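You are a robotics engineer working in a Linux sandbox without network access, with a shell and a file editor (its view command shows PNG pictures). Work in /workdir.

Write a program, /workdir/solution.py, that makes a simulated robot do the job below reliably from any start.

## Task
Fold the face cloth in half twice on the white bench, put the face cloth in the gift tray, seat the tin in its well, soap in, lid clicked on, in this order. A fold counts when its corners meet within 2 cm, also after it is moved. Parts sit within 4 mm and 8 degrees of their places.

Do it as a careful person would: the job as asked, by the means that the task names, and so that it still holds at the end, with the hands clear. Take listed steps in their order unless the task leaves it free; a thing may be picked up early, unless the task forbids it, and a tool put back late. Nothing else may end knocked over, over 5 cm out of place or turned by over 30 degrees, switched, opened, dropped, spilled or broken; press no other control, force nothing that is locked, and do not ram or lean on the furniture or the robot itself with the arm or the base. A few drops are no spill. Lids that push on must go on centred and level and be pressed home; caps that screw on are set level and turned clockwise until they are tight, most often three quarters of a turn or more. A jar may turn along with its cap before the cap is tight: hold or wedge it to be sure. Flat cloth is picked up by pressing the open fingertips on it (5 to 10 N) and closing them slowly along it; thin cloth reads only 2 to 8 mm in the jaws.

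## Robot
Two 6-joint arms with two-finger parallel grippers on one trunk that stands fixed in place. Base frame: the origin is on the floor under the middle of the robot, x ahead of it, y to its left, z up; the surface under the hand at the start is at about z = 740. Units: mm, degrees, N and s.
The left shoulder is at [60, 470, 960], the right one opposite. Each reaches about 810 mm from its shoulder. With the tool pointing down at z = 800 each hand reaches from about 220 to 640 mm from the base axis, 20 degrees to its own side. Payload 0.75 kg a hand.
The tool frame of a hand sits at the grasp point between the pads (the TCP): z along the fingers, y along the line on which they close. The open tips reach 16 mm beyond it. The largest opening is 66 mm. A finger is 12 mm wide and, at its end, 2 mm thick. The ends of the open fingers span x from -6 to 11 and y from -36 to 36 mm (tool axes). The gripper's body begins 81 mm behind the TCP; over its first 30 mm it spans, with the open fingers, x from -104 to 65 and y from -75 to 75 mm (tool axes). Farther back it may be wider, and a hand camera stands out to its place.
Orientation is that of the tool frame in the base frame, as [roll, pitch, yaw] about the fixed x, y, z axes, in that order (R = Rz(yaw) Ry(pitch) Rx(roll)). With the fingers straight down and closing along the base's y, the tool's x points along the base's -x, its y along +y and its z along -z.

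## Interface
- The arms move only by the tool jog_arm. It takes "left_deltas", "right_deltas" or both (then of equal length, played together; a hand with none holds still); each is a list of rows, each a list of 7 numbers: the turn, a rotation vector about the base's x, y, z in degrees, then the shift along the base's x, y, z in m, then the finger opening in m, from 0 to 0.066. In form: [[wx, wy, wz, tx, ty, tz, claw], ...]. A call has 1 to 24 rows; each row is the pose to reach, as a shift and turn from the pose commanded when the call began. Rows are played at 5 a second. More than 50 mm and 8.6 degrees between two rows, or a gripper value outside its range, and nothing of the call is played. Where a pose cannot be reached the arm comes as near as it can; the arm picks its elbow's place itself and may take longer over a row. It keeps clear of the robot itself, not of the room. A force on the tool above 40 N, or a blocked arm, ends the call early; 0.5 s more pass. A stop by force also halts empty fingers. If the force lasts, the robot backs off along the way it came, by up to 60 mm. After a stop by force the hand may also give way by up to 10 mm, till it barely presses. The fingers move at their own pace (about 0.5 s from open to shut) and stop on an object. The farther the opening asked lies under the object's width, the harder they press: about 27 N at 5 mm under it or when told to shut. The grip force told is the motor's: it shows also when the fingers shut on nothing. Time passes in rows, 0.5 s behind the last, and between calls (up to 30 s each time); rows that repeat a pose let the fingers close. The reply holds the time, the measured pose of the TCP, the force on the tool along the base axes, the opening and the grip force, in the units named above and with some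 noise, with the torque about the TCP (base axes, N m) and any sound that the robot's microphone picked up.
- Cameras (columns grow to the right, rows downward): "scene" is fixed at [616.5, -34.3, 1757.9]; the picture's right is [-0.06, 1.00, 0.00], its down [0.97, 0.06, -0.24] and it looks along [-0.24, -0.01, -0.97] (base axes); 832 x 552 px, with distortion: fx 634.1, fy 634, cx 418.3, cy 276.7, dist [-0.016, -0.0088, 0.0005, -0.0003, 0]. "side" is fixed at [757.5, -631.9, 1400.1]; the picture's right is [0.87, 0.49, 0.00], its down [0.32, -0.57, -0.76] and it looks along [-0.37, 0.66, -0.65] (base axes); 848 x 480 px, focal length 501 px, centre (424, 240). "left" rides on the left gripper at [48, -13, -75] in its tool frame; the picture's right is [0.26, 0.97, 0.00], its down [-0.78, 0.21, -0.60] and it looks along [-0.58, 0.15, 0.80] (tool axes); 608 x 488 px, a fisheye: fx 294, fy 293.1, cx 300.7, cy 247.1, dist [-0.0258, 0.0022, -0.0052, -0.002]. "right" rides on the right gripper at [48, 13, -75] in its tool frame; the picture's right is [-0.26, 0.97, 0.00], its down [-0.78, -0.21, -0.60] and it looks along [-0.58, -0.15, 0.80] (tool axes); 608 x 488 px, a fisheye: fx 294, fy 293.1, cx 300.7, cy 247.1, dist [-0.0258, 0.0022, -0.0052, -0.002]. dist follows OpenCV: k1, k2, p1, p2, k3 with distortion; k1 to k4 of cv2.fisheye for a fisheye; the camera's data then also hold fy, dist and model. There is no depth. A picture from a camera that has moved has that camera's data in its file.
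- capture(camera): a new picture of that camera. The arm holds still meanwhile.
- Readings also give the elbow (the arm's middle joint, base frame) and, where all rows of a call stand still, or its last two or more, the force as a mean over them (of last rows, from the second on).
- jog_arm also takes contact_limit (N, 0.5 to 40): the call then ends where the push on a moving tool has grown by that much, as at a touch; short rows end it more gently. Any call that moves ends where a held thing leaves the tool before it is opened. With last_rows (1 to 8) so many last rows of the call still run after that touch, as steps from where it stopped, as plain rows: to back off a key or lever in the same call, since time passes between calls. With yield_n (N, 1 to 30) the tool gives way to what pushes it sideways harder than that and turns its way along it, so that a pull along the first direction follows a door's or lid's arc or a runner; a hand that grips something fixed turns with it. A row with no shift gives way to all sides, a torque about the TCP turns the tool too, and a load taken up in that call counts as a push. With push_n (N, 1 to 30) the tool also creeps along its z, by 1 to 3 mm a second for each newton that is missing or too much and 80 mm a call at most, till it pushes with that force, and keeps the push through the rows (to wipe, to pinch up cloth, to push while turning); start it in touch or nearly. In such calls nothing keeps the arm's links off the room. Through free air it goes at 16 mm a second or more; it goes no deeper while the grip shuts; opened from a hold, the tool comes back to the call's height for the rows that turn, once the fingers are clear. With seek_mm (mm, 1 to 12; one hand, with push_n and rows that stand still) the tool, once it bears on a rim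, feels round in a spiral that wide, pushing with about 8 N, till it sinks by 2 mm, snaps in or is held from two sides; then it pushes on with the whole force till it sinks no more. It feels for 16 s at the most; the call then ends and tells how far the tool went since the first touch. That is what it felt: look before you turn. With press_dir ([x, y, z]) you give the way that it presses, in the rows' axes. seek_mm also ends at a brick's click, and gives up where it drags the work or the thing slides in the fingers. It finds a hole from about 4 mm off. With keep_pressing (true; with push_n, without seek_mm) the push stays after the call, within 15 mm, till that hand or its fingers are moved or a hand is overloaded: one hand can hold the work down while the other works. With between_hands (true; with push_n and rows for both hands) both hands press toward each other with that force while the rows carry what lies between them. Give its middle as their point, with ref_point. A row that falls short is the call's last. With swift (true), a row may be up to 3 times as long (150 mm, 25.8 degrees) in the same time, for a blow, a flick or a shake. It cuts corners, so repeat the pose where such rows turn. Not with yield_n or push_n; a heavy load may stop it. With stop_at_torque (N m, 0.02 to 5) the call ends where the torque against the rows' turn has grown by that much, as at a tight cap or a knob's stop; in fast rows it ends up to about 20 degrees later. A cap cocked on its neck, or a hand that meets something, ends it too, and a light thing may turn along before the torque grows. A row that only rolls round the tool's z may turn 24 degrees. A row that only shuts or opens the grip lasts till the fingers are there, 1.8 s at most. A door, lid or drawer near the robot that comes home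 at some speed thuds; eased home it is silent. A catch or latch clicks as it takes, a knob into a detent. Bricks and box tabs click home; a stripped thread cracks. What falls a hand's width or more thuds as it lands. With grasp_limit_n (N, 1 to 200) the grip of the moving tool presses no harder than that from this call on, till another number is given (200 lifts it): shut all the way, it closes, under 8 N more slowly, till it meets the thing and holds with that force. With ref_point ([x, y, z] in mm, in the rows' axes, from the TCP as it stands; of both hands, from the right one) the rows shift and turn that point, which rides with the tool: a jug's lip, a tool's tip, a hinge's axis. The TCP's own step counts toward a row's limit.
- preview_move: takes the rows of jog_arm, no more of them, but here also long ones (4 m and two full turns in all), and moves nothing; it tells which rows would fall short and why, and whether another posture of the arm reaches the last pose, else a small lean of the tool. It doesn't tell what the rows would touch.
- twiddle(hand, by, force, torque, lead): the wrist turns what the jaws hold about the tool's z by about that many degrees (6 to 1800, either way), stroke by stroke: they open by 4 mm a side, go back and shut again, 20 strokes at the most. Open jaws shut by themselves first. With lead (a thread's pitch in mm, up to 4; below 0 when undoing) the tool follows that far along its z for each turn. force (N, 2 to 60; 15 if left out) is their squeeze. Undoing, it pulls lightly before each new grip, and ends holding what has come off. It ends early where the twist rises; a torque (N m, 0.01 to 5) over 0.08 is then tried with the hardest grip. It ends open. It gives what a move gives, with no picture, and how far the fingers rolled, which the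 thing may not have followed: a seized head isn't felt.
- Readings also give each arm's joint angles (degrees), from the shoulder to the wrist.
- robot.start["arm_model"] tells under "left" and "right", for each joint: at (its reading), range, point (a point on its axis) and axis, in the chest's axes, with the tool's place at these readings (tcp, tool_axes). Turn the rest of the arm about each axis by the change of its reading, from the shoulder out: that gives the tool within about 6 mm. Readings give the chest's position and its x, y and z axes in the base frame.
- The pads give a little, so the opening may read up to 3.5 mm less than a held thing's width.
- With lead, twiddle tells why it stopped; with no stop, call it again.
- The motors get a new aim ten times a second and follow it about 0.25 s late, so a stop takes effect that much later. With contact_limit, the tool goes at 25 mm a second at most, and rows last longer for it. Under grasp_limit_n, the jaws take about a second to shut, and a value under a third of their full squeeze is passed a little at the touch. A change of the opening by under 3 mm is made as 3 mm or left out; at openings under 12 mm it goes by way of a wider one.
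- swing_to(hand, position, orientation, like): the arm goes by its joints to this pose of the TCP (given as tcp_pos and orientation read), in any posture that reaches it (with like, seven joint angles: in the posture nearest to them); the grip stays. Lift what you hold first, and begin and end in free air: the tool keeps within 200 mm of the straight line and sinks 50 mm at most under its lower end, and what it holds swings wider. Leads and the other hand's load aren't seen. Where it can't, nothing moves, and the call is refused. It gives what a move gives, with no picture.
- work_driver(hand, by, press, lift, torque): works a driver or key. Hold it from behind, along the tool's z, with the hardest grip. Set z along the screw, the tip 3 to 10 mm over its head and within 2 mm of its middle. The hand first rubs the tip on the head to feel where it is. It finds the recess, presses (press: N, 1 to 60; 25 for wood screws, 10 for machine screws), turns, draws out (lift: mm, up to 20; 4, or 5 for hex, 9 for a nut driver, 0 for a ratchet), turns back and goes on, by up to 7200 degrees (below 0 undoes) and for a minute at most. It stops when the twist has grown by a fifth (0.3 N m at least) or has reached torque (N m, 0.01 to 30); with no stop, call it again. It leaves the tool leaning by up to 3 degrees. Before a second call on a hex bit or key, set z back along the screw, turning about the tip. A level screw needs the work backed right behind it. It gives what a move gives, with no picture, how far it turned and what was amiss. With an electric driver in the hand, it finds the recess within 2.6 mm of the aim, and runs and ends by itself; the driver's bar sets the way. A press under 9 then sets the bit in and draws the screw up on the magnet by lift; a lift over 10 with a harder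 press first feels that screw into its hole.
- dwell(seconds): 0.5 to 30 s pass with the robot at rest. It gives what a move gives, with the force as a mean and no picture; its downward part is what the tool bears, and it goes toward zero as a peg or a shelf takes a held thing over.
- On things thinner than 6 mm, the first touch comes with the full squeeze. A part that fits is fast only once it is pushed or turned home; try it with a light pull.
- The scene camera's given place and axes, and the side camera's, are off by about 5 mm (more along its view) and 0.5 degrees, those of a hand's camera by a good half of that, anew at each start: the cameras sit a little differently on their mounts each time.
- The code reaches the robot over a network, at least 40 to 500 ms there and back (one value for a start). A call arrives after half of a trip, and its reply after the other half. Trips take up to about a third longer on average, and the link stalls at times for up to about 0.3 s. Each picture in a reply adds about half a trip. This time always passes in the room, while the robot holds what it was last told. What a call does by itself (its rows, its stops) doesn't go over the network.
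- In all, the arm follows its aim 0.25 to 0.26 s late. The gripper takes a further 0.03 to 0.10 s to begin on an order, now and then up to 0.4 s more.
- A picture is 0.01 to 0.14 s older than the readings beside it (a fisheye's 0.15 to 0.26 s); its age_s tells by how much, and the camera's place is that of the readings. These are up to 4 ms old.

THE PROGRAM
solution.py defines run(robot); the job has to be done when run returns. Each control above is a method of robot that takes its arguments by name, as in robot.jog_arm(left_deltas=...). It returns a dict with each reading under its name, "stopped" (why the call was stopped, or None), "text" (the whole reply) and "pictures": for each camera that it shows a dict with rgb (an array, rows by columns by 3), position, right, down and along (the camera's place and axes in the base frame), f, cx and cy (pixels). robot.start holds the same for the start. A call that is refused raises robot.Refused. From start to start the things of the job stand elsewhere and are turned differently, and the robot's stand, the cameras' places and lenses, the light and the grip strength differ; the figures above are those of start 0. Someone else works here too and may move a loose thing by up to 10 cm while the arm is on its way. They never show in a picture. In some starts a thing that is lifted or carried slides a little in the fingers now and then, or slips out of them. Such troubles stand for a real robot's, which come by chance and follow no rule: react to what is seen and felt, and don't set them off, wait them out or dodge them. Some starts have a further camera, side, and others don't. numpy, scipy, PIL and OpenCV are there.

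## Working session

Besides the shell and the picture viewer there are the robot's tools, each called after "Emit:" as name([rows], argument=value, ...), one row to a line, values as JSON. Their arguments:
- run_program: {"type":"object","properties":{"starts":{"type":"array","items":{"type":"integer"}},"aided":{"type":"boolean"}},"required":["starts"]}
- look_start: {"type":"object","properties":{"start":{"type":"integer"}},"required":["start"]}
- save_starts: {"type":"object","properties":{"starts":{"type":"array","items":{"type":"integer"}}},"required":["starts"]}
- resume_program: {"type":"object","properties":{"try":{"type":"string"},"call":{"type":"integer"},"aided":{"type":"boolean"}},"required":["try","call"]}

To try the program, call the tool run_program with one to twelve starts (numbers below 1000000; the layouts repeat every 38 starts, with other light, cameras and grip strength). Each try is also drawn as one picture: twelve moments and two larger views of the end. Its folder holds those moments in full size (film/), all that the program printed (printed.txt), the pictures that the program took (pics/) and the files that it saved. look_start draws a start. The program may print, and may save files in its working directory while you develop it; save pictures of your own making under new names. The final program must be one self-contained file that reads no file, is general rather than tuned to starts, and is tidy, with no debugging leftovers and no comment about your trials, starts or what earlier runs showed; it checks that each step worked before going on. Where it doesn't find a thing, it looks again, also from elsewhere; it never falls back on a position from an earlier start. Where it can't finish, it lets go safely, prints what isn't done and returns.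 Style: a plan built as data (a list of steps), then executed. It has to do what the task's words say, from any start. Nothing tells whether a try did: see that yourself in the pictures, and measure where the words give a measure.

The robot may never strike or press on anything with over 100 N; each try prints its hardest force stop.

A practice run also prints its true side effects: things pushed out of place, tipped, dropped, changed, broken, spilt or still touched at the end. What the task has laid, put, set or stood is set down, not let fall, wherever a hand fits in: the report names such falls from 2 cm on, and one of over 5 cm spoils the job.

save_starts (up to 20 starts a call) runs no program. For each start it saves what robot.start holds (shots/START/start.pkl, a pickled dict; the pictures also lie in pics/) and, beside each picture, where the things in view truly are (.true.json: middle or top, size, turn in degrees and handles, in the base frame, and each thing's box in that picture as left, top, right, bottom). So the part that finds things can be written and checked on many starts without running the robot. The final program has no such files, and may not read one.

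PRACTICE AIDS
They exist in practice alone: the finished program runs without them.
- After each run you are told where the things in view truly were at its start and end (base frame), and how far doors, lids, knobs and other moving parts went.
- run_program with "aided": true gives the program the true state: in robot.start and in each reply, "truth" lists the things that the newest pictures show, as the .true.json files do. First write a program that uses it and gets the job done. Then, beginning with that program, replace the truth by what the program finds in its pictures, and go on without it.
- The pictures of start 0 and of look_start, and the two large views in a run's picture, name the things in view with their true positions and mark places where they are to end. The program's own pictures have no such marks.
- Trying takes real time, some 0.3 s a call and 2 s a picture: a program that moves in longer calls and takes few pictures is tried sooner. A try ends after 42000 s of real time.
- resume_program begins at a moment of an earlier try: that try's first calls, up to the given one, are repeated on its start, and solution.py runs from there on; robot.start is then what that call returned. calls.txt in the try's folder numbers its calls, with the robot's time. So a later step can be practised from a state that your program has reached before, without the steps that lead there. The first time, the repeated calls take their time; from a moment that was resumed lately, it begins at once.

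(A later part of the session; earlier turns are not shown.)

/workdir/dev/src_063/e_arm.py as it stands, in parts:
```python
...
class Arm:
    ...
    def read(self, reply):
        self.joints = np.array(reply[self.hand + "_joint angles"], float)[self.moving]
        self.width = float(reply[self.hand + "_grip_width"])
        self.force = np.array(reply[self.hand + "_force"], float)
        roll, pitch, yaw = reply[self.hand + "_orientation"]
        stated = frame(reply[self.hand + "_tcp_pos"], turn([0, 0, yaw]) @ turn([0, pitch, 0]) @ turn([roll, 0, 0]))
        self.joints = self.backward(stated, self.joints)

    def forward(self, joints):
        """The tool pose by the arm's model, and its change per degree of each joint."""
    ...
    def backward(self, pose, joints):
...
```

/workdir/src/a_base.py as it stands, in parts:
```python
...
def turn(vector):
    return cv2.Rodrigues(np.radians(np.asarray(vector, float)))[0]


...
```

```bash
cd /workdir; cat src/e_arm.py src/f_cal.py
```

```text
# ---------------------------------------------------------------- the arms

def tool_pose(target, azimuth, lean=0.0, roll=0.0, point=(0, 0, 0)):
    """Puts a point of the tool frame on the target, with the hand facing the azimuth.

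    lean swings the fingertips forward about the line on which they close, roll swings them to the left.
    """
    rotation = turn(UP * azimuth) @ turn([roll, 0, 0]) @ turn([0, -lean, 0]) @ np.diag([-1.0, 1.0, -1.0])
    return frame(target - rotation @ np.asarray(point, float), rotation)


def waypoints(start, goals, step, swing):
    """Poses of each hand in equally many even steps from start through the goals."""
    poses = {hand: [] for hand in goals}
    for ends in zip(*goals.values()):
        ends = dict(zip(goals, ends))
        gaps = {hand: step_between(start[hand], ends[hand]) for hand in goals}
        count = int(max(max(np.linalg.norm(gap[:3]) / step, np.linalg.norm(gap[3:]) / swing) for gap in gaps.values())) + 1
        for hand in goals:
            poses[hand] += [nudged(start[hand], gaps[hand] * (k + 1) / count) for k in range(count)]
        start = ends
    return poses


class Arm:
    """An arm's joints, with what is learnt about where its tool and camera truly are."""

    def __init__(self, hand, start):
        model = start["arm_model"][hand]
        chest = frame(start["chest position"], np.array(start["chest axes"], float).T)
        self.hand = hand
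        self.moving = [i for i, axis in enumerate(model["axis"]) if np.any(axis)]
        self.rest = np.array(model["at"], float)[self.moving]
        self.limits = np.array(model["range"], float)[self.moving]
        self.points = place(chest, model["point"])[self.moving]
        self.axes = unit(np.array(model["axis"], float)[self.moving]) @ chest[:3, :3].T
        u, _, v = np.linalg.svd(np.array(model["tool_axes"], float).T)
        self.rest_pose = chest @ frame(model["tcp"], u @ v)
        self.shoulder = self.points[1]
        self.offsets, self.shift, self.lead = np.zeros(6), np.zeros(3), np.zeros(6)
        self.read(start)
        self.opening = float(np.clip(self.width, 0, OPEN))
        self.stated_mount = self.mount = inverse(self.forward(self.joints)[0]) @ stated_pose(start["pictures"][hand])

    def read(self, reply):
        self.joints = np.array(reply[self.hand + "_joint angles"], float)[self.moving]
        self.width = float(reply[self.hand + "_grip_width"])
        self.force = np.array(reply[self.hand + "_force"], float)
        roll, pitch, yaw = reply[self.hand + "_orientation"]
        stated = frame(reply[self.hand + "_tcp_pos"], turn([0, 0, yaw]) @ turn([0, pitch, 0]) @ turn([roll, 0, 0]))
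        self.joints = self.backward(stated, self.joints)

    def forward(self, joints):
        """The tool pose by the arm's model, and its change per degree of each joint."""
        chain, axes, points = np.eye(4), [], []
        for axis, point, angle in zip(self.axes, self.points, joints - self.rest):
            axes.append(chain[:3, :3] @ axis)
            points.append(place(chain, point))
            rotation = turn(axis * angle)
            chain = chain @ frame(point - rotation @ point, rotation)
        pose = chain @ self.rest_pose
        return pose, np.hstack([np.radians(np.cross(axes, pose[:3, 3] - points)), axes]).T

    def backward(self, pose, joints):
        for _ in range(25):
            reached, slopes = self.forward(joints)
            gap = step_between(reached, pose)
            if np.abs(gap).max() < 0.005:
                break
            joints = joints + np.clip(np.linalg.solve(slopes.T @ slopes + 1e-3 * np.eye(6), slopes.T @ gap), -15, 15)
        return joints

    def true_pose(self, joints):
        return moved(self.forward(joints + self.offsets)[0], self.shift)

    @property
    def pose(self):
        return self.true_pose(self.joints)

    @property
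    def tips(self):
        return place(self.pose, FINGERTIPS)

    def reaches(self, pose, spare=0.0):
        return np.linalg.norm(place(pose, WRIST) - self.shoulder) <= REACH - spare

    def toward(self, point):
        return azimuth_of(point - self.shoulder)

    def raised_to(self, height):
        """The present pose lifted to at least this height, and drawn in where the arm's length demands it."""
        pose = moved(self.pose, UP * max(0, height - self.pose[2, 3]))
        while not self.reaches(pose, -8):
            pose = moved(pose, -5 * heading(self.toward(pose[:3, 3])))
        return pose

    def least_lean(self, poses_at, least=0, most=45):
        """The smallest lean at which all the poses that poses_at(lean) lists are within reach."""
        for lean in range(least, most + 1):
            if all(self.reaches(pose) for pose in poses_at(lean)):
                return lean
        raise Trouble("out of the %s hand's reach" % self.hand)

    def margin(self, goals):
        """By how many degrees the joints stay clear of their stops, and the wrist of being straight, on the way."""
        if not all(self.reaches(pose) for pose in goals):
            return -90.0
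        joints = np.array([entry[1] for entry in self.commands(waypoints({0: self.pose}, {0: goals}, 60, 12)[0])])
        stops = np.minimum(joints - self.limits[:, 0], self.limits[:, 1] - joints).min()
        return min(2 * stops - 16, np.abs(joints[:, 4]).min() - 12)

    def commands(self, poses):
        """For each true pose: the command that leads every joint by its play, the joints and that lead."""
        joints, lead, plan = self.joints, self.lead, []
        for pose in poses:
            goal = self.backward(moved(pose, -self.shift), joints + self.offsets) - self.offsets
            joints, lead = goal, np.clip(lead + 12 * (goal - joints), -PLAY, PLAY)
            plan.append((self.forward(joints + lead)[0], joints, lead))
        return plan


def reaching(arm, point, azimuth, least=0, roll=0.0):
    """The most upright pose within reach that has the fingertips on the point."""
    def pose(lean):
        return tool_pose(point, azimuth, lean, roll, FINGERTIPS)
    return pose(arm.least_lean(lambda lean: [pose(lean)], least))


def tilted_into_reach(arm, pose):
    """The pose tilted about its fingertips toward the shoulder, as far as the arm's length demands."""
    tips = place(pose, FINGERTIPS)
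    axis = heading(arm.toward(tips) - 90)

    def tilted(angle):
        return nudged(pose, np.r_[0, 0, 0, axis * angle], tips)
    return tilted(arm.least_lean(lambda angle: [tilted(angle)]))


class Rig:
    """The robot, moved and seen through in the true world frame."""

    def __init__(self, robot):
        self.robot = robot
        self.arms = {hand: Arm(hand, robot.start) for hand in HANDS}
        self.left, self.right = self.arms["left"], self.arms["right"]
        self.sounds = ""
        self.fixed = {name: stated_pose(picture) for name, picture in robot.start["pictures"].items() if name not in HANDS}
        self.whites = {name: View(picture, stated_pose(picture)).white for name, picture in robot.start["pictures"].items()}

    def jog(self, rows, **options):
        try:
            reply = self.robot.jog_arm(**{hand + "_deltas": rows[hand] for hand in rows}, **options)
        except self.robot.Refused as refusal:
            raise Trouble("move refused: %s" % refusal)
        for arm in self.arms.values():
            arm.read(reply)
        for hand in rows:
            self.arms[hand].opening = rows[hand][-1][6] * 1000
        self.sounds += str(reply.get("heard") or "")
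        return reply

    def follow(self, goals, step=34.0, opening=None, hold=0, **options):
        """Takes the hands through their lists of poses. Only a move with a contact limit may end early."""
        poses = waypoints({hand: self.arms[hand].pose for hand in goals}, goals, step, 6.5)
        count = len(next(iter(poses.values())))
        plans = {hand: self.arms[hand].commands(poses[hand]) for hand in goals}
        before = {hand: self.arms[hand].forward(self.arms[hand].joints + self.arms[hand].lead)[0] for hand in goals}
        commands = waypoints(before, {hand: [entry[0] for entry in plans[hand]] for hand in goals}, 49.0, 8.4)
        for hand in goals:
            commands[hand] += commands[hand][-1:] * hold
        total = len(next(iter(commands.values())))
        for first in range(0, total, 24):
            rows = {}
            for hand in goals:
                claw = (self.arms[hand].opening if opening is None else opening) / 1000
                steps = [step_between(before[hand], pose) for pose in commands[hand][first:first + 24]]
                rows[hand] = [[*map(float, gap[3:]), *map(float, gap[:3] / 1000), float(claw)] for gap in steps]
                before[hand] = commands[hand][first:first + 24][-1]
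            reply = self.jog(rows, **options)
            if reply["stopped"]:
                break
        for hand in goals:
            _, joints, lead = plans[hand][count - 1]
            arm = self.arms[hand]
            arm.lead = np.clip(lead + (0 if reply["stopped"] else joints - arm.joints), -PLAY, PLAY)
        if reply["stopped"] and "contact_limit" not in options:
            raise Trouble("move stopped: %s" % reply["stopped"])
        return reply

    def trace(self, hand, poses, openings):
        """Plays one pose and one opening in each row."""
        arm = self.arms[hand]
        plan, before = arm.commands(poses), arm.forward(arm.joints + arm.lead)[0]
        for first in range(0, len(plan), 24):
            commands = [entry[0] for entry in plan[first:first + 24]]
            steps = [step_between(before, command) for command in commands]
            self.jog({hand: [[*map(float, gap[3:]), *map(float, gap[:3] / 1000), float(opening / 1000)]
                             for gap, opening in zip(steps, openings[first:])]})
            before = commands[-1]
        arm.lead = plan[-1][2]

    def go(self, goals, within=3.0, tries=5, **options):
        """Follows the poses, then corrects until the hands are that close to the last ones."""
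        self.follow(goals, **options)
        for _ in range(tries):
            off = {hand: poses[-1:] for hand, poses in goals.items() if self.distance(hand, poses[-1]) > within}
            if not off:
                return
            self.follow(off, hold=1)

    def settle(self, hand, pose, within=1.0, tries=4):
        """Comes down onto the pose with every joint running the same way each time, so that its play does not matter."""
        arm = self.arms[hand]
        above, goal = (entry[1] for entry in arm.commands([moved(pose, UP * 12), pose]))
        way = np.where(goal > above - 0.05, 1, -1)
        run_up = way * np.maximum(np.abs(goal - above), 2.8 * PLAY + 0.5)
        for _ in range(tries):
            self.follow({hand: [arm.true_pose(goal - run_up * share) for share in (1, 1, 0.7, 0.45, 0.25, 0.1, 0)]}, hold=2)
            arm.lead = way * PLAY
            miss = arm.tips - place(pose, FINGERTIPS)
            if np.linalg.norm(miss * [1, 1, 0.4]) < within:
                break

    def sink(self, hand, depth):
        """Goes straight down from where the hand has settled, which keeps each joint on its side of its play."""
        claw = self.arms[hand].opening / 1000
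        self.jog({hand: [[0.0] * 5 + [float(-depth * share / 1000), claw] for share in (0.25, 0.5, 0.75, 1, 1, 1)]})

    def distance(self, hand, pose):
        gap = step_between(self.arms[hand].pose, pose)
        return max(np.linalg.norm(gap[:3]), np.linalg.norm(gap[3:]))

    def grip(self, hands, opening, rows=2, **options):
        return self.jog({hand: [[0.0] * 6 + [opening / 1000]] * rows for hand in hands}, **options)

    def press(self, hand, force, openings):
        """Pushes down while the fingers go through the openings. The wrist gives outward under load, so the push is aimed inward."""
        arm = self.arms[hand]
        slant = np.radians(np.clip(75 - np.linalg.norm((arm.tips - arm.shoulder)[:2]) / 15, 0, 50))
        direction = -UP * np.cos(slant) - heading(arm.toward(arm.tips)) * np.sin(slant)
        for _ in range(4):
            reply = self.jog({hand: [[0.0] * 6 + [opening / 1000] for opening in openings]}, grasp_limit_n=200,
                             push_n=float(max(force * np.cos(slant), 1)), press_dir=direction.tolist())
            if "left the tool" not in str(reply["stopped"]):
                break
            openings = openings[int(np.argmin(np.abs(np.subtract(openings, arm.width)))):]

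    def look(self, camera, mask=True):
        picture = self.robot.capture(camera=camera)["pictures"][camera]
        if camera not in HANDS:
            return View(picture, self.fixed[camera], self.whites[camera])
        arm = self.arms[camera]
        arm.joints = arm.backward(stated_pose(picture) @ inverse(arm.stated_mount), arm.joints)
        view = View(picture, arm.pose @ arm.mount, self.whites[camera])
        for body in finger_bodies(arm.width) if mask else ():
            view.hide(place(arm.pose, body))
        return view


# ---------------------------------------------------------------- getting ready

class Job:
    """The robot and what is known about the work so far."""

    def __init__(self, robot):
        self.rig = Rig(robot)
        self.tray = self.scene = self.near_edge = None
        self.free_spot = None       # a place on the bench that is clear once the cloth has gone
        self.bottom_corner = None   # where the lowest of the folded cloth's four corners lies
        self.way_down = {}          # for each hand that holds something: poses that lead to a place for putting it down
        self.last_seen = {}         # for each part that has been sought: where its top was last seen or held

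    def let_go_safely(self):
        """Sets down what the hands hold, opens them and takes them away."""
        rig, way_down, self.way_down = self.rig, self.way_down, {}
        with suppress(Trouble):
            for hand in way_down:
                rig.grip([hand], 0)
            if any(rig.arms[hand].width > 2 for hand in way_down):
                rig.follow({hand: [rig.arms[hand].raised_to(poses[0][2, 3])] + poses for hand, poses in way_down.items()}, step=16, hold=2)
        for hand, arm in rig.arms.items():
            with suppress(Trouble):
                rig.grip([hand], min(arm.width + 24, OPEN), 3)
                self.park([hand])

    def park(self, hands=HANDS):
        """Lifts the hands and takes them out to their own sides, clear of the work and of the cameras' view."""
        goals = {}
        for hand in hands:
            arm = self.rig.arms[hand]
            rest = tool_pose(level(arm.shoulder + [280, SIDE[hand] * 10, 0], BENCH + 230), 0)
            if self.rig.distance(hand, rest) > 25:
                goals[hand] = [arm.raised_to(BENCH + 130), rest]
        if goals:
            self.rig.follow(goals, step=44, hold=1)

    def aim(self, hand, target, distance, swing=0.0, lean=10):
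        """A pose within reach whose camera has the target in the free part of its picture."""
        arm = self.rig.arms[hand]
        for extra in range(0, 300, 20):
            for angle in range(lean, 51, 2):
                pose = tool_pose(target, arm.toward(target) + swing, angle,
                                 point=(30 - 0.22 * (distance + extra + 75), 0, distance + extra))
                if arm.reaches(pose, 8):
                    return pose
        raise Trouble("no view within reach")

    def overviews(self):
        """Views of the bench with the hands out of the way: from the scene camera, then from each hand."""
        self.park()
        self.scene = self.rig.look("scene")
        yield self.scene
        for hand in HANDS:
            self.rig.follow({hand: [self.aim(hand, np.array([520, SIDE[hand] * 170, BENCH]), 330)]}, step=44, hold=2)
            view = self.rig.look(hand)
            self.park([hand])
            yield view

    def search(self, name, locate):
        for view in self.overviews():
            found = locate(view)
            if found is not None:
                return found
        raise Trouble("the %s was not found" % name)


def update_tray(job, scene):
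    """Finds the tray anew where arm and cloth leave it in sight, and returns by how much it has moved."""
    covered = (scene.teal > 0.1) | ((scene.light < 0.4) & (scene.warm < 0.1))
    covered = cv2.dilate(cv2.morphologyEx(covered.astype(np.uint8), cv2.MORPH_OPEN, np.ones((4, 4))), np.ones((5, 5)))
    view, before = scene.posed(scene.pose), job.tray
    view.clear = scene.clear * (1 - covered)
    fit = find_tray(view, [15, 15, 0.5, 0.1, 0.1, 5], azimuth_of(job.tray[:3, 0]))
    if fit:
        job.tray = upright(fit.pose)
    return np.linalg.norm(step_between(before, job.tray))


def over_tray(job, point, margin=0.0):
    return np.all(np.abs(place(inverse(job.tray), point)[:2]) < np.add(TRAY_HALF, margin))


def sight(job, hand, target, locate):
    """Views a landmark from three sides. Returns the joints and its pose in the camera's frame for each.

    The fingers in these pictures show how the camera sits on the hand.
    """
    rig, arm = job.rig, job.rig.arms[hand]
    views = []
    for swing, lean, distance in ((0, 20, 200), (25, 30, 230), (-25, 14, 220)):
        rig.follow({hand: [job.aim(hand, target, distance, swing, lean)]}, step=44, opening=OPEN, hold=2)
        views.append((rig.look(hand, mask=False), arm.joints))
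    job.park([hand])
    fingers = fit_shape([view.posed(arm.stated_mount) for view, _ in views], finger_edges, np.eye(4),
                        [2.5] * 3 + [0.2] * 3, (28, 20, 12, 8, 5, 3, 2), arm.stated_mount[:3, 3])
    if fingers.support < 0.6:
        raise Trouble("the %s fingers were not recognised" % hand)
    arm.mount = inverse(fingers.pose) @ arm.stated_mount
    sightings = []
    for view, joints in views:
        view.pose = arm.true_pose(joints) @ arm.mount
        for body in finger_bodies(OPEN):
            view.hide(place(arm.true_pose(joints), body))
        fit = locate(view)
        if fit and fit.support > 0.55 and fit.seen > 0.4:
            sightings.append((joints, inverse(view.pose) @ fit.pose))
    if len(sightings) < 2:
        raise Trouble("the %s hand did not see its landmark" % hand)
    return sightings


def adjust(arm, sightings, landmark, freedom):
    """Learns the arm's errors from sightings of a landmark on the bench, and returns where that truly lies."""
    mount = arm.mount

    def located(x):
        return nudged(landmark, np.array([x[0], x[1], 0, 0, 0, x[2]]))

    def misfit(x):
        arm.offsets, arm.shift, arm.mount = x[3:9], x[9:12], nudged(mount, x[12:])
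        gaps = [step_between(arm.true_pose(joints) @ arm.mount @ seen, located(x)) for joints, seen in sightings]
        return (np.array(gaps) / [0.7, 0.7, 0.7, 0.2, 0.2, 0.2]).ravel()

    spread = freedom + [0.5, 0.4, 0.4, 2, 2, 2] + [3] * 3 + [0.4] * 3 + [0.2] * 3
    x = np.zeros(len(spread))
    for scale in (100, 10, 2):
        x = solve(misfit, x, spread, scale, rounds=3)
    if np.abs(misfit(x)).max() > 8:
        arm.offsets, arm.shift = np.zeros(6), np.zeros(3)
        raise Trouble("the %s hand's views do not agree" % arm.hand)
    return located(x)


def calibrate_left(job):
    """Learns how the left arm and the scene camera are off, with the tray as their common landmark."""
    rig = job.rig
    rough = job.search("tray", lambda view: find_tray(view, [15, 15, 8, 0.5, 0.5, 5]))
    yaw = azimuth_of(rough.pose[:3, 0])
    guess = upright(rough.pose)
    sightings = sight(job, "left", guess[:3, 3], lambda view: find_tray(view, [20, 20, 15, 3, 3, 5], yaw))
    job.tray = adjust(rig.left, sightings, guess, [8, 8, 1])
    scene = rig.look("scene")
    fit = fit_tray([scene], job.tray, [5, 5, 8, 0.5, 0.5, 0.5], scene.pose[:3, 3])
    if fit.support < 0.55:
        raise Trouble("the tray has moved")
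    rig.fixed["scene"] = job.tray @ inverse(fit.pose) @ scene.pose


def calibrate_right(job):
    """Learns how the right arm is off, with the cloth as the landmark."""
    outline = job.search("cloth", cloth_outline)
    job.near_edge = bench_edges(job.scene, outline)[0]
    landmark = frame(outline.mean(0))
    edges = [outline_edge(outline - outline.mean(0))]
    sightings = sight(job, "right", landmark[:3, 3], lambda view: fit_shape(
        [view], lambda _eye: edges, landmark, [20, 20, 15, 3, 3, 5], (45, 30, 15, 8, 4, 3, 2)))
    adjust(job.rig.right, sightings, landmark, [1, 1, 0.2])
```

```bash
cd /workdir; cat src/g_fold.py; cat dev/hooks.py; cat dev/x33.py
```

```text
# ---------------------------------------------------------------- folding the cloth

CLOTH = 302.0         # side of the square
LAYER = 4.5           # thickness, lying

# A hem is pinched with the outer finger this far outside it. It unrolls forward when it is let go, so the fingers
# stop short of the goal. The inner layers gain length in the second fold, and the upper ones creep forward when the
# cloth is carried, which the shifts aside, the skew and the slack allow for.
Fold = namedtuple("Fold", "layers opening outside roll push short aside height release")
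FIRST = Fold(layers=1, opening=40, outside=7, roll=3, push=6, short=35, aside=6, height=14, release=26)
SECOND = Fold(layers=2, opening=50, outside=8, roll=6, push=7, short=35.5, aside=-5, height=22, release=30)
SKEW = {"left": -4.0, "right": 10.0}                                 # how much farther each hand takes the first hem
SLACK = 2.0                                                          # how much nearer together they hold it than they found it
ARC = ((136, 94), (96, 87), (60, 68), (32, 41), (12, 16), (0, 0))   # how far short of its goal and above it a hem travels


def lies_as(outline, length, breadth):
    """Whether the outline is about that of a rectangle of this size."""
    sides = sorted(cv2.minAreaRect(outline[:, :2].astype(np.float32))[1], reverse=True)
    note("size", sides, area_of(outline) / (length * breadth))
    return np.all(np.abs(np.subtract(sides, (length, breadth)) - 5) < 28) and area_of(outline) > 0.8 * length * breadth


def survey_cloth(job, folds):
    """The outline of the cloth, which has to lie as after so many folds."""
    outline = job.search("cloth", lambda view: cloth_outline(view, (3.0, 6.0, 10.0)[folds]))
    if not lies_as(outline, CLOTH / 2 ** (folds // 2), CLOTH / 2 ** ((folds + 1) // 2)):
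        raise Trouble("the cloth does not lie %s" % ("spread out", "folded once", "folded twice")[folds])
    return outline


def check_unmoved(job, outline):
    """Whatever the hands leave in sight of the cloth has to be within its outline."""
    now = cloth_outline(job.rig.look("scene"), outline[0, 2] - BENCH)
    polygon = outline[:, :2].astype(np.float32)
    beyond = [] if now is None else [-cv2.pointPolygonTest(polygon, tuple(point), True) for point in now[::4, :2].tolist()]
    note("unmoved", len(beyond), np.sort(beyond)[-8:])
    if np.sum(np.greater(beyond, 7)) > 6:
        raise Trouble("the cloth has moved")


def check_hold(job, hands, least_width):
    if any(job.rig.arms[hand].width < least_width for hand in hands):
        raise Trouble("the fingers do not hold all of the cloth")


def edge_point(outline, point, outward):
    """Where the outline ends in that direction, on the line through the point."""
    band = outline[np.abs((outline - point) @ np.cross(UP, outward)) < 6]
    return level(point + outward * np.max((band - point) @ outward), BENCH) if len(band) else level(point, BENCH)


def folding_site(scene, outline):
    """The place of the cloth's far left corner for folding: close to the left shoulder and clear of the other things."""
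    near_edge, right_edge = bench_edges(scene, outline)
    things = clutter(scene)
    things = things[(things[:, 0] > near_edge + 20) & (things[:, 1] > outline[:, 1].mean())]
    site = np.array([max(near_edge + 148, 425), max(right_edge + 322, 50), BENCH])
    while site[1] > right_edge + 309 and np.sum(np.all((things - site)[:, :2] < 45, 1)) >= 4:
        site[1] -= 4
    return site


def pinch(job, outline, grips, fold):
    """Lowers the open fingers onto the cloth, presses and closes them along it."""
    rig = job.rig
    rig.go({hand: [moved(pose, UP * (LAYER * fold.layers + 16))] for hand, pose in grips.items()},
           within=2, opening=fold.opening, hold=1)
    check_unmoved(job, outline)
    for hand, pose in grips.items():
        arm, press = rig.arms[hand], dict(push_n=fold.push, press_dir=[0, 0, -1])
        rig.follow({hand: [moved(arm.pose, UP * (pose[2, 3] + fold.layers - arm.pose[2, 3]))]}, step=6)
        for _ in range(4):
            height = arm.pose[2, 3]
            rig.grip([hand], fold.opening, 3, **press)
            if height - arm.pose[2, 3] < 2 and arm.force[2] > fold.push - 1:
                break
        closing = [[0.0] * 6 + [share * fold.opening / 1000] for share in (1, 0.8, 0.6, 0.4, 0)]
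        rig.jog({hand: closing}, grasp_limit_n=200, **press)


def fold_away(job):
    """The first fold: both hands take the near corners, draw the cloth within reach and lay them on the far ones."""
    rig = job.rig
    outline = survey_cloth(job, 0)
    corners, site = corners_of(outline), folding_site(job.scene, outline)
    job.free_spot = site + (-85, -40, 0)
    across = unit(corners[0] - corners[1])
    ahead, grips = np.cross(across, UP), {}
    for hand, corner in zip(HANDS, corners):
        point = edge_point(outline, corner - SIDE[hand] * across * 20, -ahead) + ahead * (FIRST.opening / 2 - FIRST.outside)
        grips[hand] = reaching(rig.arms[hand], point, azimuth_of(ahead) - 90 * SIDE[hand], 10, SIDE[hand] * FIRST.roll)
    rig.follow({hand: [moved(grips[hand], UP * 110)] for hand in HANDS}, opening=FIRST.opening)
    pinch(job, outline, grips, FIRST)
    span = (rig.left.tips - rig.right.tips) @ across - SLACK
    aside = ((rig.left.tips + rig.right.tips) / 2 - corners[:2].mean(0)) @ across + FIRST.aside
    job.way_down = {hand: [moved(grips[hand], UP * 8)] for hand in HANDS}
    rig.follow({hand: [moved(grips[hand], UP * 45)] for hand in HANDS}, step=15)
    probe(job, "lift1")
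    check_hold(job, HANDS, 1.9)

    def hem(middles, azimuth):
        return {hand: [reaching(rig.arms[hand], middle + heading(azimuth + 90 * SIDE[hand]) * span / 2,
                                azimuth - 90 * SIDE[hand], 10) for middle in middles] for hand in HANDS}

    job.way_down = hem([site + (-back - FIRST.short, -CLOTH / 2, height + FIRST.height) for back, height in ARC], 0)
    rig.follow(hem([site + (-169, -CLOTH / 2, 30), site + (-204, -CLOTH / 2, 125)], 0), step=20, hold=1)
    drawn = cloth_outline(rig.look("scene"))
    if drawn is None:
        raise Trouble("the cloth is out of sight")
    far = dict(zip(HANDS, corners_of(drawn, 0)[:1:-1]))
    across = unit(far["left"] - far["right"])
    ahead = np.cross(across, UP)
    goal = level((far["left"] + far["right"]) / 2, BENCH + FIRST.height) - ahead * FIRST.short + across * aside
    probe(job, "drag", (np.array([far["right"], far["left"]]), site))
    lay_hem(job, hem([goal - ahead * back + UP * height for back, height in ARC], azimuth_of(ahead)), far, ahead)


def lay_hem(job, arcs, far, ahead):
    """Takes the hem along its arcs, follows the far corners where they slide ahead, and lets go."""
    rig, slid = job.rig, dict.fromkeys(HANDS, 0.0)
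    shallow = {hand: np.interp(rig.arms[hand].width, [2.65, 2.95], [15, 0]) for hand in HANDS}   # a thin hold unrolls less

    def stations(first):
        return {hand: [moved(pose, ahead * (SKEW[hand] + shallow[hand] + slid[hand])) for pose in arcs[hand][first:]] for hand in HANDS}

    job.way_down = stations(-1)
    rig.go(stations(0), step=20, hold=1)
    for _ in range(4):
        ends = {hand: cloth_end(rig.look(hand), far[hand], ahead, -SIDE[hand] * np.arange(4, 30, 2)) or 0.0 for hand in HANDS}
        note("ends", ends, shallow)
        if max(ends[hand] - slid[hand] for hand in HANDS) < 4:
            break
        slid = {hand: max(ends[hand], slid[hand]) for hand in HANDS}
        rig.go(stations(-2), step=15, hold=1)
    probe(job, "down1", slid)
    job.way_down = {}
    rig.grip(HANDS, FIRST.release)
    rig.follow({hand: [moved(stations(-1)[hand][0], ahead * 5 + UP * 25), arcs[hand][2]] for hand in HANDS}, step=20)


def fold_across(job):
    """The second fold: the right hand takes the middle of the right edge and lays it on the left one."""
    rig, arm = job.rig, job.rig.right
    outline = survey_cloth(job, 1)
    corners = corners_of(outline)
    probe(job, "fold1", corners)
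    across = unit(corners[0] - corners[1])   # along the crease, which unlike the two hems is a single clear line
    ahead = np.cross(across, UP)
    point = edge_point(outline, corners[1] + ahead * CLOTH / 4, -across) + across * (SECOND.opening / 2 - SECOND.outside)
    grip = reaching(arm, point, azimuth_of(ahead), 0, SECOND.roll)
    rig.follow({"right": [moved(grip, UP * 90)], "left": [job.aim("left", corners[3] - across * 10, 220, -15, 25)]},
               opening=SECOND.opening)
    pinch(job, outline, {"right": grip}, SECOND)
    hems = outline[(outline - corners[1]) @ ahead > CLOTH / 3]
    stagger = np.clip(np.ptp(hems @ across) - CLOTH + 1, 0, 14)   # the top layer hides so much of the goal
    offset = (ahead * ((arm.tips - corners[1]) @ ahead - CLOTH / 2 + SECOND.aside) - across * (SECOND.short + 0.7 * stagger)
              + UP * SECOND.height)
    job.way_down = {"right": [moved(grip, UP * 12)]}
    rig.follow({"right": [moved(grip, UP * 35 + across * 20)]}, step=15)
    probe(job, "lift2")
    check_hold(job, ["right"], 3.8)

    def hem(stations):
        return {"right": [reaching(arm, corner + offset - across * back + UP * height, azimuth_of(ahead))
                          for back, height in stations]}

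    corner, rest = level(corners[3], BENCH), ARC[-2:]
    job.way_down = hem(rest)
    rig.follow(hem(((205, 55), (175, 78)) + ARC[:-2]), step=20, hold=1)
    for _ in range(3):
        view = rig.look("left")
        corner = corner + across * (cloth_end(view, corner + UP * 3, across, np.arange(8, 30, 2)) or 0.0)
        corner = corner + ahead * (cloth_end(view, corner + UP * 6, ahead, -np.arange(6, 22, 2)) or 0.0)
        gap = corner + offset - arm.tips
        probe(job, "aim2", (corner, gap))
        if gap @ across < 4.5 and gap[2] > -15:
            break
        rig.follow(hem(rest), step=15, hold=1)
        rest = ARC[-1:]
    probe(job, "down2")
    job.way_down, job.bottom_corner = {}, corner
    rig.grip(["right"], SECOND.release)
    rig.follow(hem(((-5, 25), (40, 90))), step=20)


def cloth_is_halved(job):
    return survey_cloth(job, 1) is not None


def cloth_is_quartered(job):
    return survey_cloth(job, 2) is not None


# ---------------------------------------------------------------- carrying the cloth
#
# The open corner, where all four layers end, has a frame: it lies at the tip of the lowest layer, with x along the diagonal.

PIN = (54.0, 0.0, 14.5)                         # where the upper fingertip pins the layers
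SCOOP_OPENINGS = np.arange(66.0, 23.0, -3.0)
RELEASE_OPENINGS = (0, 13, 13, 16, 16, 19, 22, 25, 28, 31, 34, 37, 42, 48, 54, 60, 66, 66, 66)
GRIP_WIDTH = 10.0                               # of four layers in the jaws
CORNER_IN_TRAY = frame((COMPARTMENT_X - 80, -55, TRAY_FLOOR), turn(UP * 35))

# Stations of the lower fingertip in that frame, with the slope of the fingers. Jaws that land steeper than they were
# filled make up for the creep of the layers.
LIFTING = ((50, 2, 34, 56), (66, 5, 58, 56), (93, 11, 92, 64), (122, 17, 130, 71), (149, 23, 168, 75), (157, 25, 215, 75))
LANDING = ((171, 7, 215, 80), (163, 6, 168, 80), (134, 5, 130, 80), (101, 3, 92, 80), (72, 2, 58, 80), (53, 1, 34, 80),
           (44.5, 0, 12.3, 80))


def upper_tip(opening):
    return np.add(FINGERTIPS, (0, -opening / 2, 0))


def lower_tip(opening):
    return np.add(FINGERTIPS, (0, opening / 2, 0))


def open_corner(job, outline):
    """The open corner's frame, on the bench or on the floor of the tray, and by how much other layers may overhang it."""
    in_tray = over_tray(job, outline.mean(0))
    corners = corners_of(outline, azimuth_of(job.tray[:3, 1]) + 90 if in_tray else 0)
    inward = azimuth_of(corners[2] + corners[3] - corners[0] - corners[1]) - 135
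    outer = frame(level(outer_corner(outline, inward + 180), BENCH + TRAY_FLOOR * in_tray), turn(UP * inward))
    seen = place(inverse(outer), job.bottom_corner)[:2]
    tip = 0.75 * seen + (2.5, 0) if np.linalg.norm(seen) < 25 else np.array([5.0, 4.0])
    return outer @ frame((max(tip[0], 0), 0.6 * tip[1], 0)), max(tip[0], 0)


def scooping(corner, lean):
    """Poses in which the upper fingertip stays on the cloth while the lower one slides in under the corner."""
    rolls = -np.degrees(np.arcsin(PIN[2] / (SCOOP_OPENINGS + 2)))
    return [corner @ tool_pose(PIN, 90, lean, roll, upper_tip(opening)) for opening, roll in zip(SCOOP_OPENINGS, rolls)]


def releasing(arm, corner):
    """Poses in which the upper fingertip stays on the cloth while the lower one swings out from under the corner."""
    pin, poses = place(arm.pose, upper_tip(arm.width)), []
    for row, opening in enumerate(RELEASE_OPENINGS[1:], 1):
        rotation = turn(corner[:3, 1] * min(3.2 * row, 21)) @ arm.pose[:3, :3]
        poses.append(tilted_into_reach(arm, frame(pin - rotation @ upper_tip(opening), rotation)))
    return poses


def corner_path(arm, corner, stations, lean):
    return [tilted_into_reach(arm, corner @ tool_pose(point, 90, lean, slope - 90, lower_tip(GRIP_WIDTH)))
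            for *point, slope in stations]


def clamp_corner(job, outline, corner, overhang, lean):
    """The left hand takes all four layers by their faces, after pushing back those that overhang too far."""
    rig, arm, scoop = job.rig, job.rig.left, scooping(corner, lean)
    inside = nudged(scoop[0], np.r_[UP * 3, corner[:3, 1] * -8], place(scoop[0], lower_tip(OPEN)))
    outside = moved(inside, corner[:3, 0] * -max(PIN[0] + overhang + 8 - OPEN, 0))
    rig.follow({"left": [tilted_into_reach(arm, moved(outside, UP * 110)), moved(outside, UP * 50)]},
               step=40, opening=SCOOP_OPENINGS[0], grasp_limit_n=200)
    rig.settle("left", moved(outside, UP * 21), within=2, tries=2)
    probe(job, "hover3", None)
    check_unmoved(job, outline)
    rig.follow({"left": [outside, outside, inside, scoop[0]]}, step=5, hold=1)
    for _ in range(4):
        height = arm.pose[2, 3]
        rig.press("left", 4, [arm.opening] * 3)
        if height - arm.pose[2, 3] < 1.5:
            break
    probe(job, "touch3", None)
    rig.trace("left", [moved(pose, UP * (arm.pose[2, 3] - scoop[0][2, 3])) for pose in scoop], SCOOP_OPENINGS)
    probe(job, "under3", None)
    rig.grip(["left"], 0, 3)
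    probe(job, "pinch3", None)


def lay_corner(job, corner, lean):
    """Lets the hanging cloth down and draws it out. The jaws open slowly, so that the lowest layer unfolds."""
    rig, arm = job.rig, job.rig.left
    path = corner_path(arm, corner, LANDING, lean)
    job.way_down = {"left": path[-2:-1]}
    rig.follow({"left": path[1:]}, step=15, hold=1)
    for _ in range(4):
        if arm.pose[2, 3] - path[-1][2, 3] > 1.5:
            rig.sink("left", min(arm.pose[2, 3] - path[-1][2, 3], 10))
    probe(job, "down3", corner)
    job.way_down = {}
    rig.trace("left", releasing(arm, corner), RELEASE_OPENINGS)
    probe(job, "open3", corner)
    rig.follow({"left": [tilted_into_reach(arm, moved(arm.pose, UP * height - corner[:3, 0] * 5)) for height in (25, 100)]}, step=12)
    probe(job, "carried", corner)


def carry_cloth(job):
    """Lifts the folded cloth by its open corner and lays it into the tray's compartment."""
    rig, arm = job.rig, job.rig.left
    outline = survey_cloth(job, 2)
    update_tray(job, job.scene)
    corner, overhang = open_corner(job, outline)
    probe(job, "fold2", corner)
    lean = arm.least_lean(lambda lean: [moved(scooping(corner, lean)[end], UP * 30) for end in (0, -1)])
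    note("lean", lean, "overhang", overhang)
    clamp_corner(job, outline, corner, overhang, lean)
    way_up = corner_path(arm, corner, LIFTING, lean)
    job.way_down = {"left": way_up[:1]}
    rig.follow({"left": way_up[1:2]}, step=15, hold=1)
    probe(job, "lift3", corner)
    check_hold(job, ["left"], 6.5)
    job.way_down = {"left": way_up[::-1]}
    rig.follow({"left": way_up[2:]}, step=18, hold=3)
    probe(job, "hang3", corner)
    for _ in range(4):
        corner = job.tray @ CORNER_IN_TRAY
        above = corner_path(arm, corner, LANDING, lean)[0]
        rig.follow({"left": [arm.raised_to(above[2, 3]), above]}, step=22, hold=2)
        if update_tray(job, rig.look("scene")) < 8:
            return lay_corner(job, corner, lean)
    raise Trouble("the tray does not stay in place")


def cloth_is_in_tray(job):
    outline = survey_cloth(job, 2)
    update_tray(job, job.scene)
    spread = np.abs(place(inverse(job.tray), outline)[:, :2] - (COMPARTMENT_X, 0)).max(0)
    note("in tray", spread)
    return np.all(spread < (DIVIDER_X - COMPARTMENT_X + 3, TRAY_HALF[1] - 3))


# ---- dev hooks
import pickle, builtins, sys, traceback, time as _time
np.set_printoptions(precision=1, suppress=True, linewidth=200)
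_OUT = open('out.txt', 'w')
def note(*a): builtins.print(*a, file=_OUT, flush=True)
class Spy:
    def __init__(s, robot):
        s.robot, s.start, s.Refused, s.log, s.truth, s.time = robot, robot.start, robot.Refused, [], {}, 0
        s.take(robot.start)
    def take(s, r):
        tr = r.get('truth')
        if isinstance(tr, dict): tr = tr['things']
        for t in tr or []:
            if 'centre' in t or t['name'] == 'white bench': s.truth[t['name']] = t
        s.time = r.get('time', s.time)
    def __getattr__(s, name):
        def call(**k):
            r = getattr(s.robot, name)(**k); s.take(r)
            s.log.append((name, k, r))
            if name == 'capture': note(len(s.log), 'capture', k['camera'])
            else:
                hs = [h for h in HANDS if h + '_deltas' in k]
                note(len(s.log), name, 't', r.get('time'), {a: b for a, b in k.items() if 'deltas' not in a} or '',
                     *['%s n%d %s F%s w%s' % (h[0], len(k[h + '_deltas']), np.array(r[h + '_tcp_pos']), np.array(r[h + '_force']), r[h + '_grip_width']) for h in hs], r['stopped'] or '')
            return r
        return call
LAYOUTS={(528, -172): 0, (504, -229): 1, (535, -55): 2, (547, -192): 3, (502, -126): 4, (569, -114): 5, (519, -187): 6, (561, -174): 7, (515, -216): 8, (456, -69): 9, (541, -204): 10, (516, -167): 11, (496, -126): 12, (450, -85): 13, (570, -78): 14, (480, -226): 15, (510, -221): 16, (486, -248): 17, (524, -122): 18, (516, -221): 19, (559, -143): 20, (504, -21): 21, (517, -96): 22, (467, -146): 23, (525, -134): 24, (550, -177): 25, (521, -64): 26, (471, -132): 27, (498, -128): 28, (501, -223): 29, (464, -2): 30, (434, -138): 31, (486, -108): 32, (501, -93): 33, (495, -196): 34, (539, -171): 35, (533, -148): 36, (532, -252): 37}
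def layout():
    c=[t for t in (SPY.start['truth']['things'] if isinstance(SPY.start['truth'],dict) else SPY.start['truth']) if t['name']=='face cloth'][0]['centre']
    return LAYOUTS[min(LAYOUTS,key=lambda k:abs(k[0]-c[0])+abs(k[1]-c[1]))]
def run(robot):
    global SPY
    SPY = Spy(robot); job = Job(SPY); SPY.job = job; SPY.extra = {}
    try: experiment(job)
    except Exception: builtins.print(traceback.format_exc().split('\n')[-2][-200:]); note(traceback.format_exc())
    finally:
        for e in SPY.log:
            for p in e[2].get('pictures', {}).values(): p.pop('rgb', None)
        cal = {h: (a.offsets, a.shift, a.mount) for h, a in job.rig.arms.items()}
        st = {**SPY.start, "pictures": {c: {k: v for k, v in p.items() if k != "rgb"} for c, p in SPY.start["pictures"].items()}}
        pickle.dump(dict(start=st, log=SPY.log, cal=cal, fixed=job.rig.fixed, tray=job.tray, extra=SPY.extra), open('log.pkl', 'wb'))
def prepare(job):
    calibrate_left(job); t=SPY.truth['gift tray']; SPY.W=job.tray@inverse(frame(level(t['centre'],740),turn(UP*t['yaw']))); SPY.W=frame(job.tray[:3,3]-level(t['centre'],740))
    calibrate_right(job); tcorners(); note('cal',job.rig.right.offsets,job.rig.right.shift,SPY.W[:3,3])
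ORDER=[]
def tcorners():
    c=np.array(SPY.truth['face cloth']['own_corners'],float)
    if not ORDER:
        a=np.degrees(np.arctan2(*(c-c.mean(0))[:,[1,0]].T)); ORDER.extend(int(np.argmin(np.abs(wrapped(a-t)))) for t in (135,-135,-45,45))
    return place(SPY.W,c[ORDER])
def I(a): return ' '.join('%d'%round(x) for x in np.ravel(a))
NAMES={'tin':'soap tin','soap':'round soap','lid':'soap tin lid'}
LOOKS={}; P={}
def probe(job,tag,data=None):
    job=SPY.job; rig=job.rig
    if tag in('spot','hover','gripped','held','well','opened','seated'):
        arm=rig.left; SPY.extra.setdefault('parts',[]).append((tag,len(SPY.log),arm.pose,arm.width,[tuple(d) if isinstance(d,Fit) else d for d in data],dict(SPY.truth)))
        if tag=='well' or NAMES[data[0]] not in SPY.truth: return
        t=SPY.truth['gift tray']; T=SPY.W@frame(level(t['centre'],740),turn(UP*t['yaw']))
        name,f=data[:2]; t=SPY.truth[NAMES[name]]; h={'tin':28,'soap':24,'lid':13}[name]; c=place(SPY.W,t['centre'])
        note('##',tag,name,'true',c,'tilt',t['tilt'],'in tray',place(inverse(T),c+UP*h/2),'tips-top',arm.tips-c-UP*h/2,
             *(['fit-true',place(f.pose,(0,0,-h/2))-c,'tilt %.1f sup %.2f seen %.2f'%(tilt_of(f.pose),f.support,f.seen)] if f else ['nofit'])); return
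    for c in LOOKS.get(tag,[]): rig.look(c)
    c=tcorners(); tips={h:a.tips for h,a in rig.arms.items()}
    SPY.extra.setdefault('probe',[]).append((tag,len(SPY.log),c,tips,{h:a.width for h,a in rig.arms.items()},data,SPY.truth['face cloth']['top_z'],dict(P),{h:a.pose for h,a in rig.arms.items()}))
    note('##',tag,c.round().tolist())
    if tag in('fold2','carried','end'): print(tag[0]+'%d'%np.linalg.norm(c[:,None,:2]-c[:,:2],axis=2).max(),end=' ')
# drops along the way to the well; views for tilted parts
def drop(job, part, rnd):
    rig, arm = job.rig, job.rig.left
    held = fetch(job, part)
    top = place(arm.pose, held[:3, 3])
    lifted = holding(held, level(top, max(BENCH + CARRY_HEIGHT + part.height, top[2] + 22)), facing(arm.pose))
    rig.follow({"left": [lifted]}, step=14, hold=1)
    home = HOME.setdefault(part.name, lifted)
    home = holding(held, level(place(home, held[:3, 3]), BENCH + CARRY_HEIGHT + part.height), facing(home))
    if arm.reaches(home): rig.follow({"left": [home]}, step=26, hold=1)
    goals = [beside_well(job, part, held), above_well(job, part, held)]
    poses = waypoints({0: arm.pose}, {0: goals}, 26, 6.5)[0][:24]
    k = int(rnd.integers(1, len(poses) - 1)); poses = poses[:k + 2]
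    job.way_down = {}
    rig.trace("left", poses, [0] * k + [2 * part.radius + 5] * 2)
    job.let_go_at[part.name] = place(arm.pose, held[:3, 3])
    job.let_go_safely(); rig.look("scene")
    t = dict(SPY.truth[NAMES[part.name]]); calls = [len(SPY.log)]
    if t['tilt'] > 9 and t['centre'][2] > 730:
        c = place(SPY.W, t['centre']) + np.r_[rnd.normal(size=2) * 8, 0]
        for swing, lean, dist in ((0, 10, 110), (55, 15, 110), (-55, 15, 110)):
            with suppress(Trouble):
                pose = job.aim("left", c, dist, swing, lean)
                if arm.margin([pose]) > -20:
                    rig.follow({"left": [pose]}, step=44, opening=OPEN, hold=2); rig.look("left"); calls.append(len(SPY.log))
    SPY.extra.setdefault('drops', []).append((part.name, t, calls, job.let_go_at[part.name], SPY.W, job.tray))
    print('%s z%d t%d;' % (part.name[0], t['centre'][2] - 740, t['tilt']), end=' ')
HOME = {}
def experiment(job):
    calibrate_left(job); t=SPY.truth['gift tray']; SPY.W=frame(job.tray[:3,3]-level(t['centre'],740))
    outline = job.search("cloth", cloth_outline); job.near_edge = bench_edges(job.scene, outline)[0]
    job.free_spot = np.array([job.near_edge + 60, 0, 740.])
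    rnd, lost = np.random.default_rng(layout()), set()
    for part in (TIN, TIN, TIN, SOAP, TIN, LID, TIN, SOAP, TIN, LID):
        if part.name in lost: continue
        for _ in range(2):
            try: drop(job, part, rnd); break
            except Trouble as e:
                print('[%s]' % str(e)[4:26], end=' '); job.let_go_safely()
                if 'not found' in str(e): lost.add(part.name); break
```

```bash
cd /workdir; python3 - <<'E'
import re
p='src/h_pack.py'; s=open(p).read()
s=s.replace("@ turn([0, pitch, 0])\n","@ turn([0, -pitch, 0])\n"); open(p,'w').write(s)
p='src/e_arm.py'; s=open(p).read()
a=s.index("    def forward("); b=s.index("    def backward(")
s=s[:a]+s[a:b].replace("chain","link")+s[b:]; open(p,'w').write(s)
E
sed -n '/def forward/,/def backward/p' src/e_arm.py; cat dev/t125.py dev/t126.py dev/t132.py dev/t128.py; ls runs | tail -5; nproc
```

```text
    def forward(self, joints):
        """The tool pose by the arm's model, and its change per degree of each joint."""
        link, axes, points = np.eye(4), [], []
        for axis, point, angle in zip(self.axes, self.points, joints - self.rest):
            axes.append(link[:3, :3] @ axis)
            points.append(place(link, point))
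            rotation = turn(axis * angle)
            link = link @ frame(point - rotation @ point, rotation)
        pose = link @ self.rest_pose
        return pose, np.hstack([np.radians(np.cross(axes, pose[:3, 3] - points)), axes]).T

    def backward(self, pose, joints):
import sys; sys.path.insert(0,'/workdir/dev')
import numpy as np, io, contextlib, t117
np.set_printoptions(precision=1,suppress=True,linewidth=200)
R=dict(t117.R); t117.show=lambda r:R.update(r)
import r062
def rel(R):
    A=[]
    for s,(c,t,a,*_) in R.items():
        c=np.array(c,float); a=np.radians(a+90-10); Q=np.array([[np.cos(a),-np.sin(a)],[np.sin(a),np.cos(a)]]); cc=(c-c[3])[:,:2]@Q; A.append(np.c_[cc[:,1],-cc[:,0]])
    return np.array(A)
A=rel(R)
spread=lambda A:np.linalg.norm(A[:,:,None]-A[:,None],axis=3).max((1,2))
if __name__=='__main__':
    for s,a,m in zip(R,A,spread(A)): print(s,a[:3].ravel().round().astype(int),round(m))
    print('mean',A[:,:3].mean(0).ravel(),'\nsd',A[:,:3].std(0).ravel())
import sys; sys.path.insert(0,'/workdir/dev')
from t125 import *
import subprocess,re
B=[]
for l in subprocess.run(['python3','dev/t118.py','057'],capture_output=True,text=True).stdout.split('\n'):
    if 'tray [' in l and l.startswith('057'): B.append(np.r_[np.array(re.findall(r'-?\d+',l.split('tray [')[1].split(']')[0]),float).reshape(3,3)[:,:2],[[0,0]]])
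X=np.concatenate([A,B])[:,:3].reshape(-1,6); mu=X.mean(0); C=np.cov(X.T); print(len(X),mu,np.sqrt(np.diag(C))); np.set_printoptions(precision=2); print(np.corrcoef(X.T))
rng=np.random.default_rng(0); N=60000; Z=rng.multivariate_normal(np.zeros(6),C,N)*np.sqrt(8/rng.chisquare(10,N))[:,None]
def P(m): S=np.c_[Z+m,np.zeros((N,2))].reshape(-1,4,2); return (spread(S)>20).mean()
E=np.array([[0,1,0,-0.7,0,0.3],[0,0,0,1,0,1],[0,0,1,0,1,0],[1,0,0,0,0,0],[0,0,1,0,0,0]],float)
print('now',P(mu)); d=np.zeros(5)
for it in range(3):
    for k in range(5):
        c=[(P(mu+(d+np.eye(5)[k]*s)@E),s) for s in(-3,-2,-1,0,1,2,3)]; d[k]+=min(c)[1]
    print(d,P(mu+d@E),mu+d@E)
for d in([0,0,-2,0,2],[3,0,-2,0,2],[2,0,-2,0,2],[3,1,-3,0,3]): print(d,P(mu+np.array(d)@E))
from t128 import *
globals().update({k:v for k,v in G.items() if k[0]!='_' and k not in('draw','load','start','grid')})
PARTS={'tin':TIN,'soap':SOAP,'lid':LID}; N=[]; G['note']=lambda *a:N.append(a)
rnd=np.random.default_rng(1); k=int(sys.argv[1])
for i,(R,tag,name,t,c,calls,at,tray) in enumerate(samples(least=10)):
    if len(calls)<3 or i%2!=k: continue
    V=[R.view(G,n)[0] for n in calls[1:]]; t0=time.time(); p=PARTS[name]
    f=find_tumbled(V,p,c+rnd.uniform(-60,60,3)); f=f and f.pose; dt=time.time()-t0
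    print(tag,name,t['tilt'],None if f is None else ('-> %d'%tilt_of(f),(place(f,(0,0,-p.height/2))-c).round()),'%.1fs'%dt,N[-1][1] and '%.2f'%N[-1][1][0],flush=True)
import sys; sys.path.insert(0,'/workdir/dev')
from ld import *
G={}; load(G); G['note']=G['probe']=lambda *a,**k:None
def samples(runs=('065',),least=0):
    for run in runs:
      for d in sorted(glob.glob('/workdir/runs/%s_start*'%run)):
        R=Replay(d.split('/')[-1])
        for k,(name,t,calls,at,W,tray) in enumerate(R.d['extra'].get('drops',[])):
            if t['tilt']>=least: yield R,d[-4:]+'.%d'%k,name,t,G['place'](W,t['centre']),calls,at,tray
if __name__=='__main__':
    ims=[]
    for R,tag,name,t,c,calls,at,tray in samples(least=20):
        print(tag,name,t['tilt'],c,len(calls),(at-c).round())
        if name not in sys.argv[1:]: continue
        import cv2
        for n in (calls+calls[:1]*3)[:4]:
            v,_=R.view(G,n); r=36 if not v.fisheye else 75
            im=cv2.resize(draw(v,[],1,(c,r),mask=False),(200,200),interpolation=cv2.INTER_CUBIC); cv2.putText(im,'%s %d'%(tag,t['tilt']),(2,14),0,.5,(255,0,0)); ims.append(im)
    grid(ims,8,200)
065_start2568
065_start2571
065_start2574
065_start2577
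065_start2580
2
```

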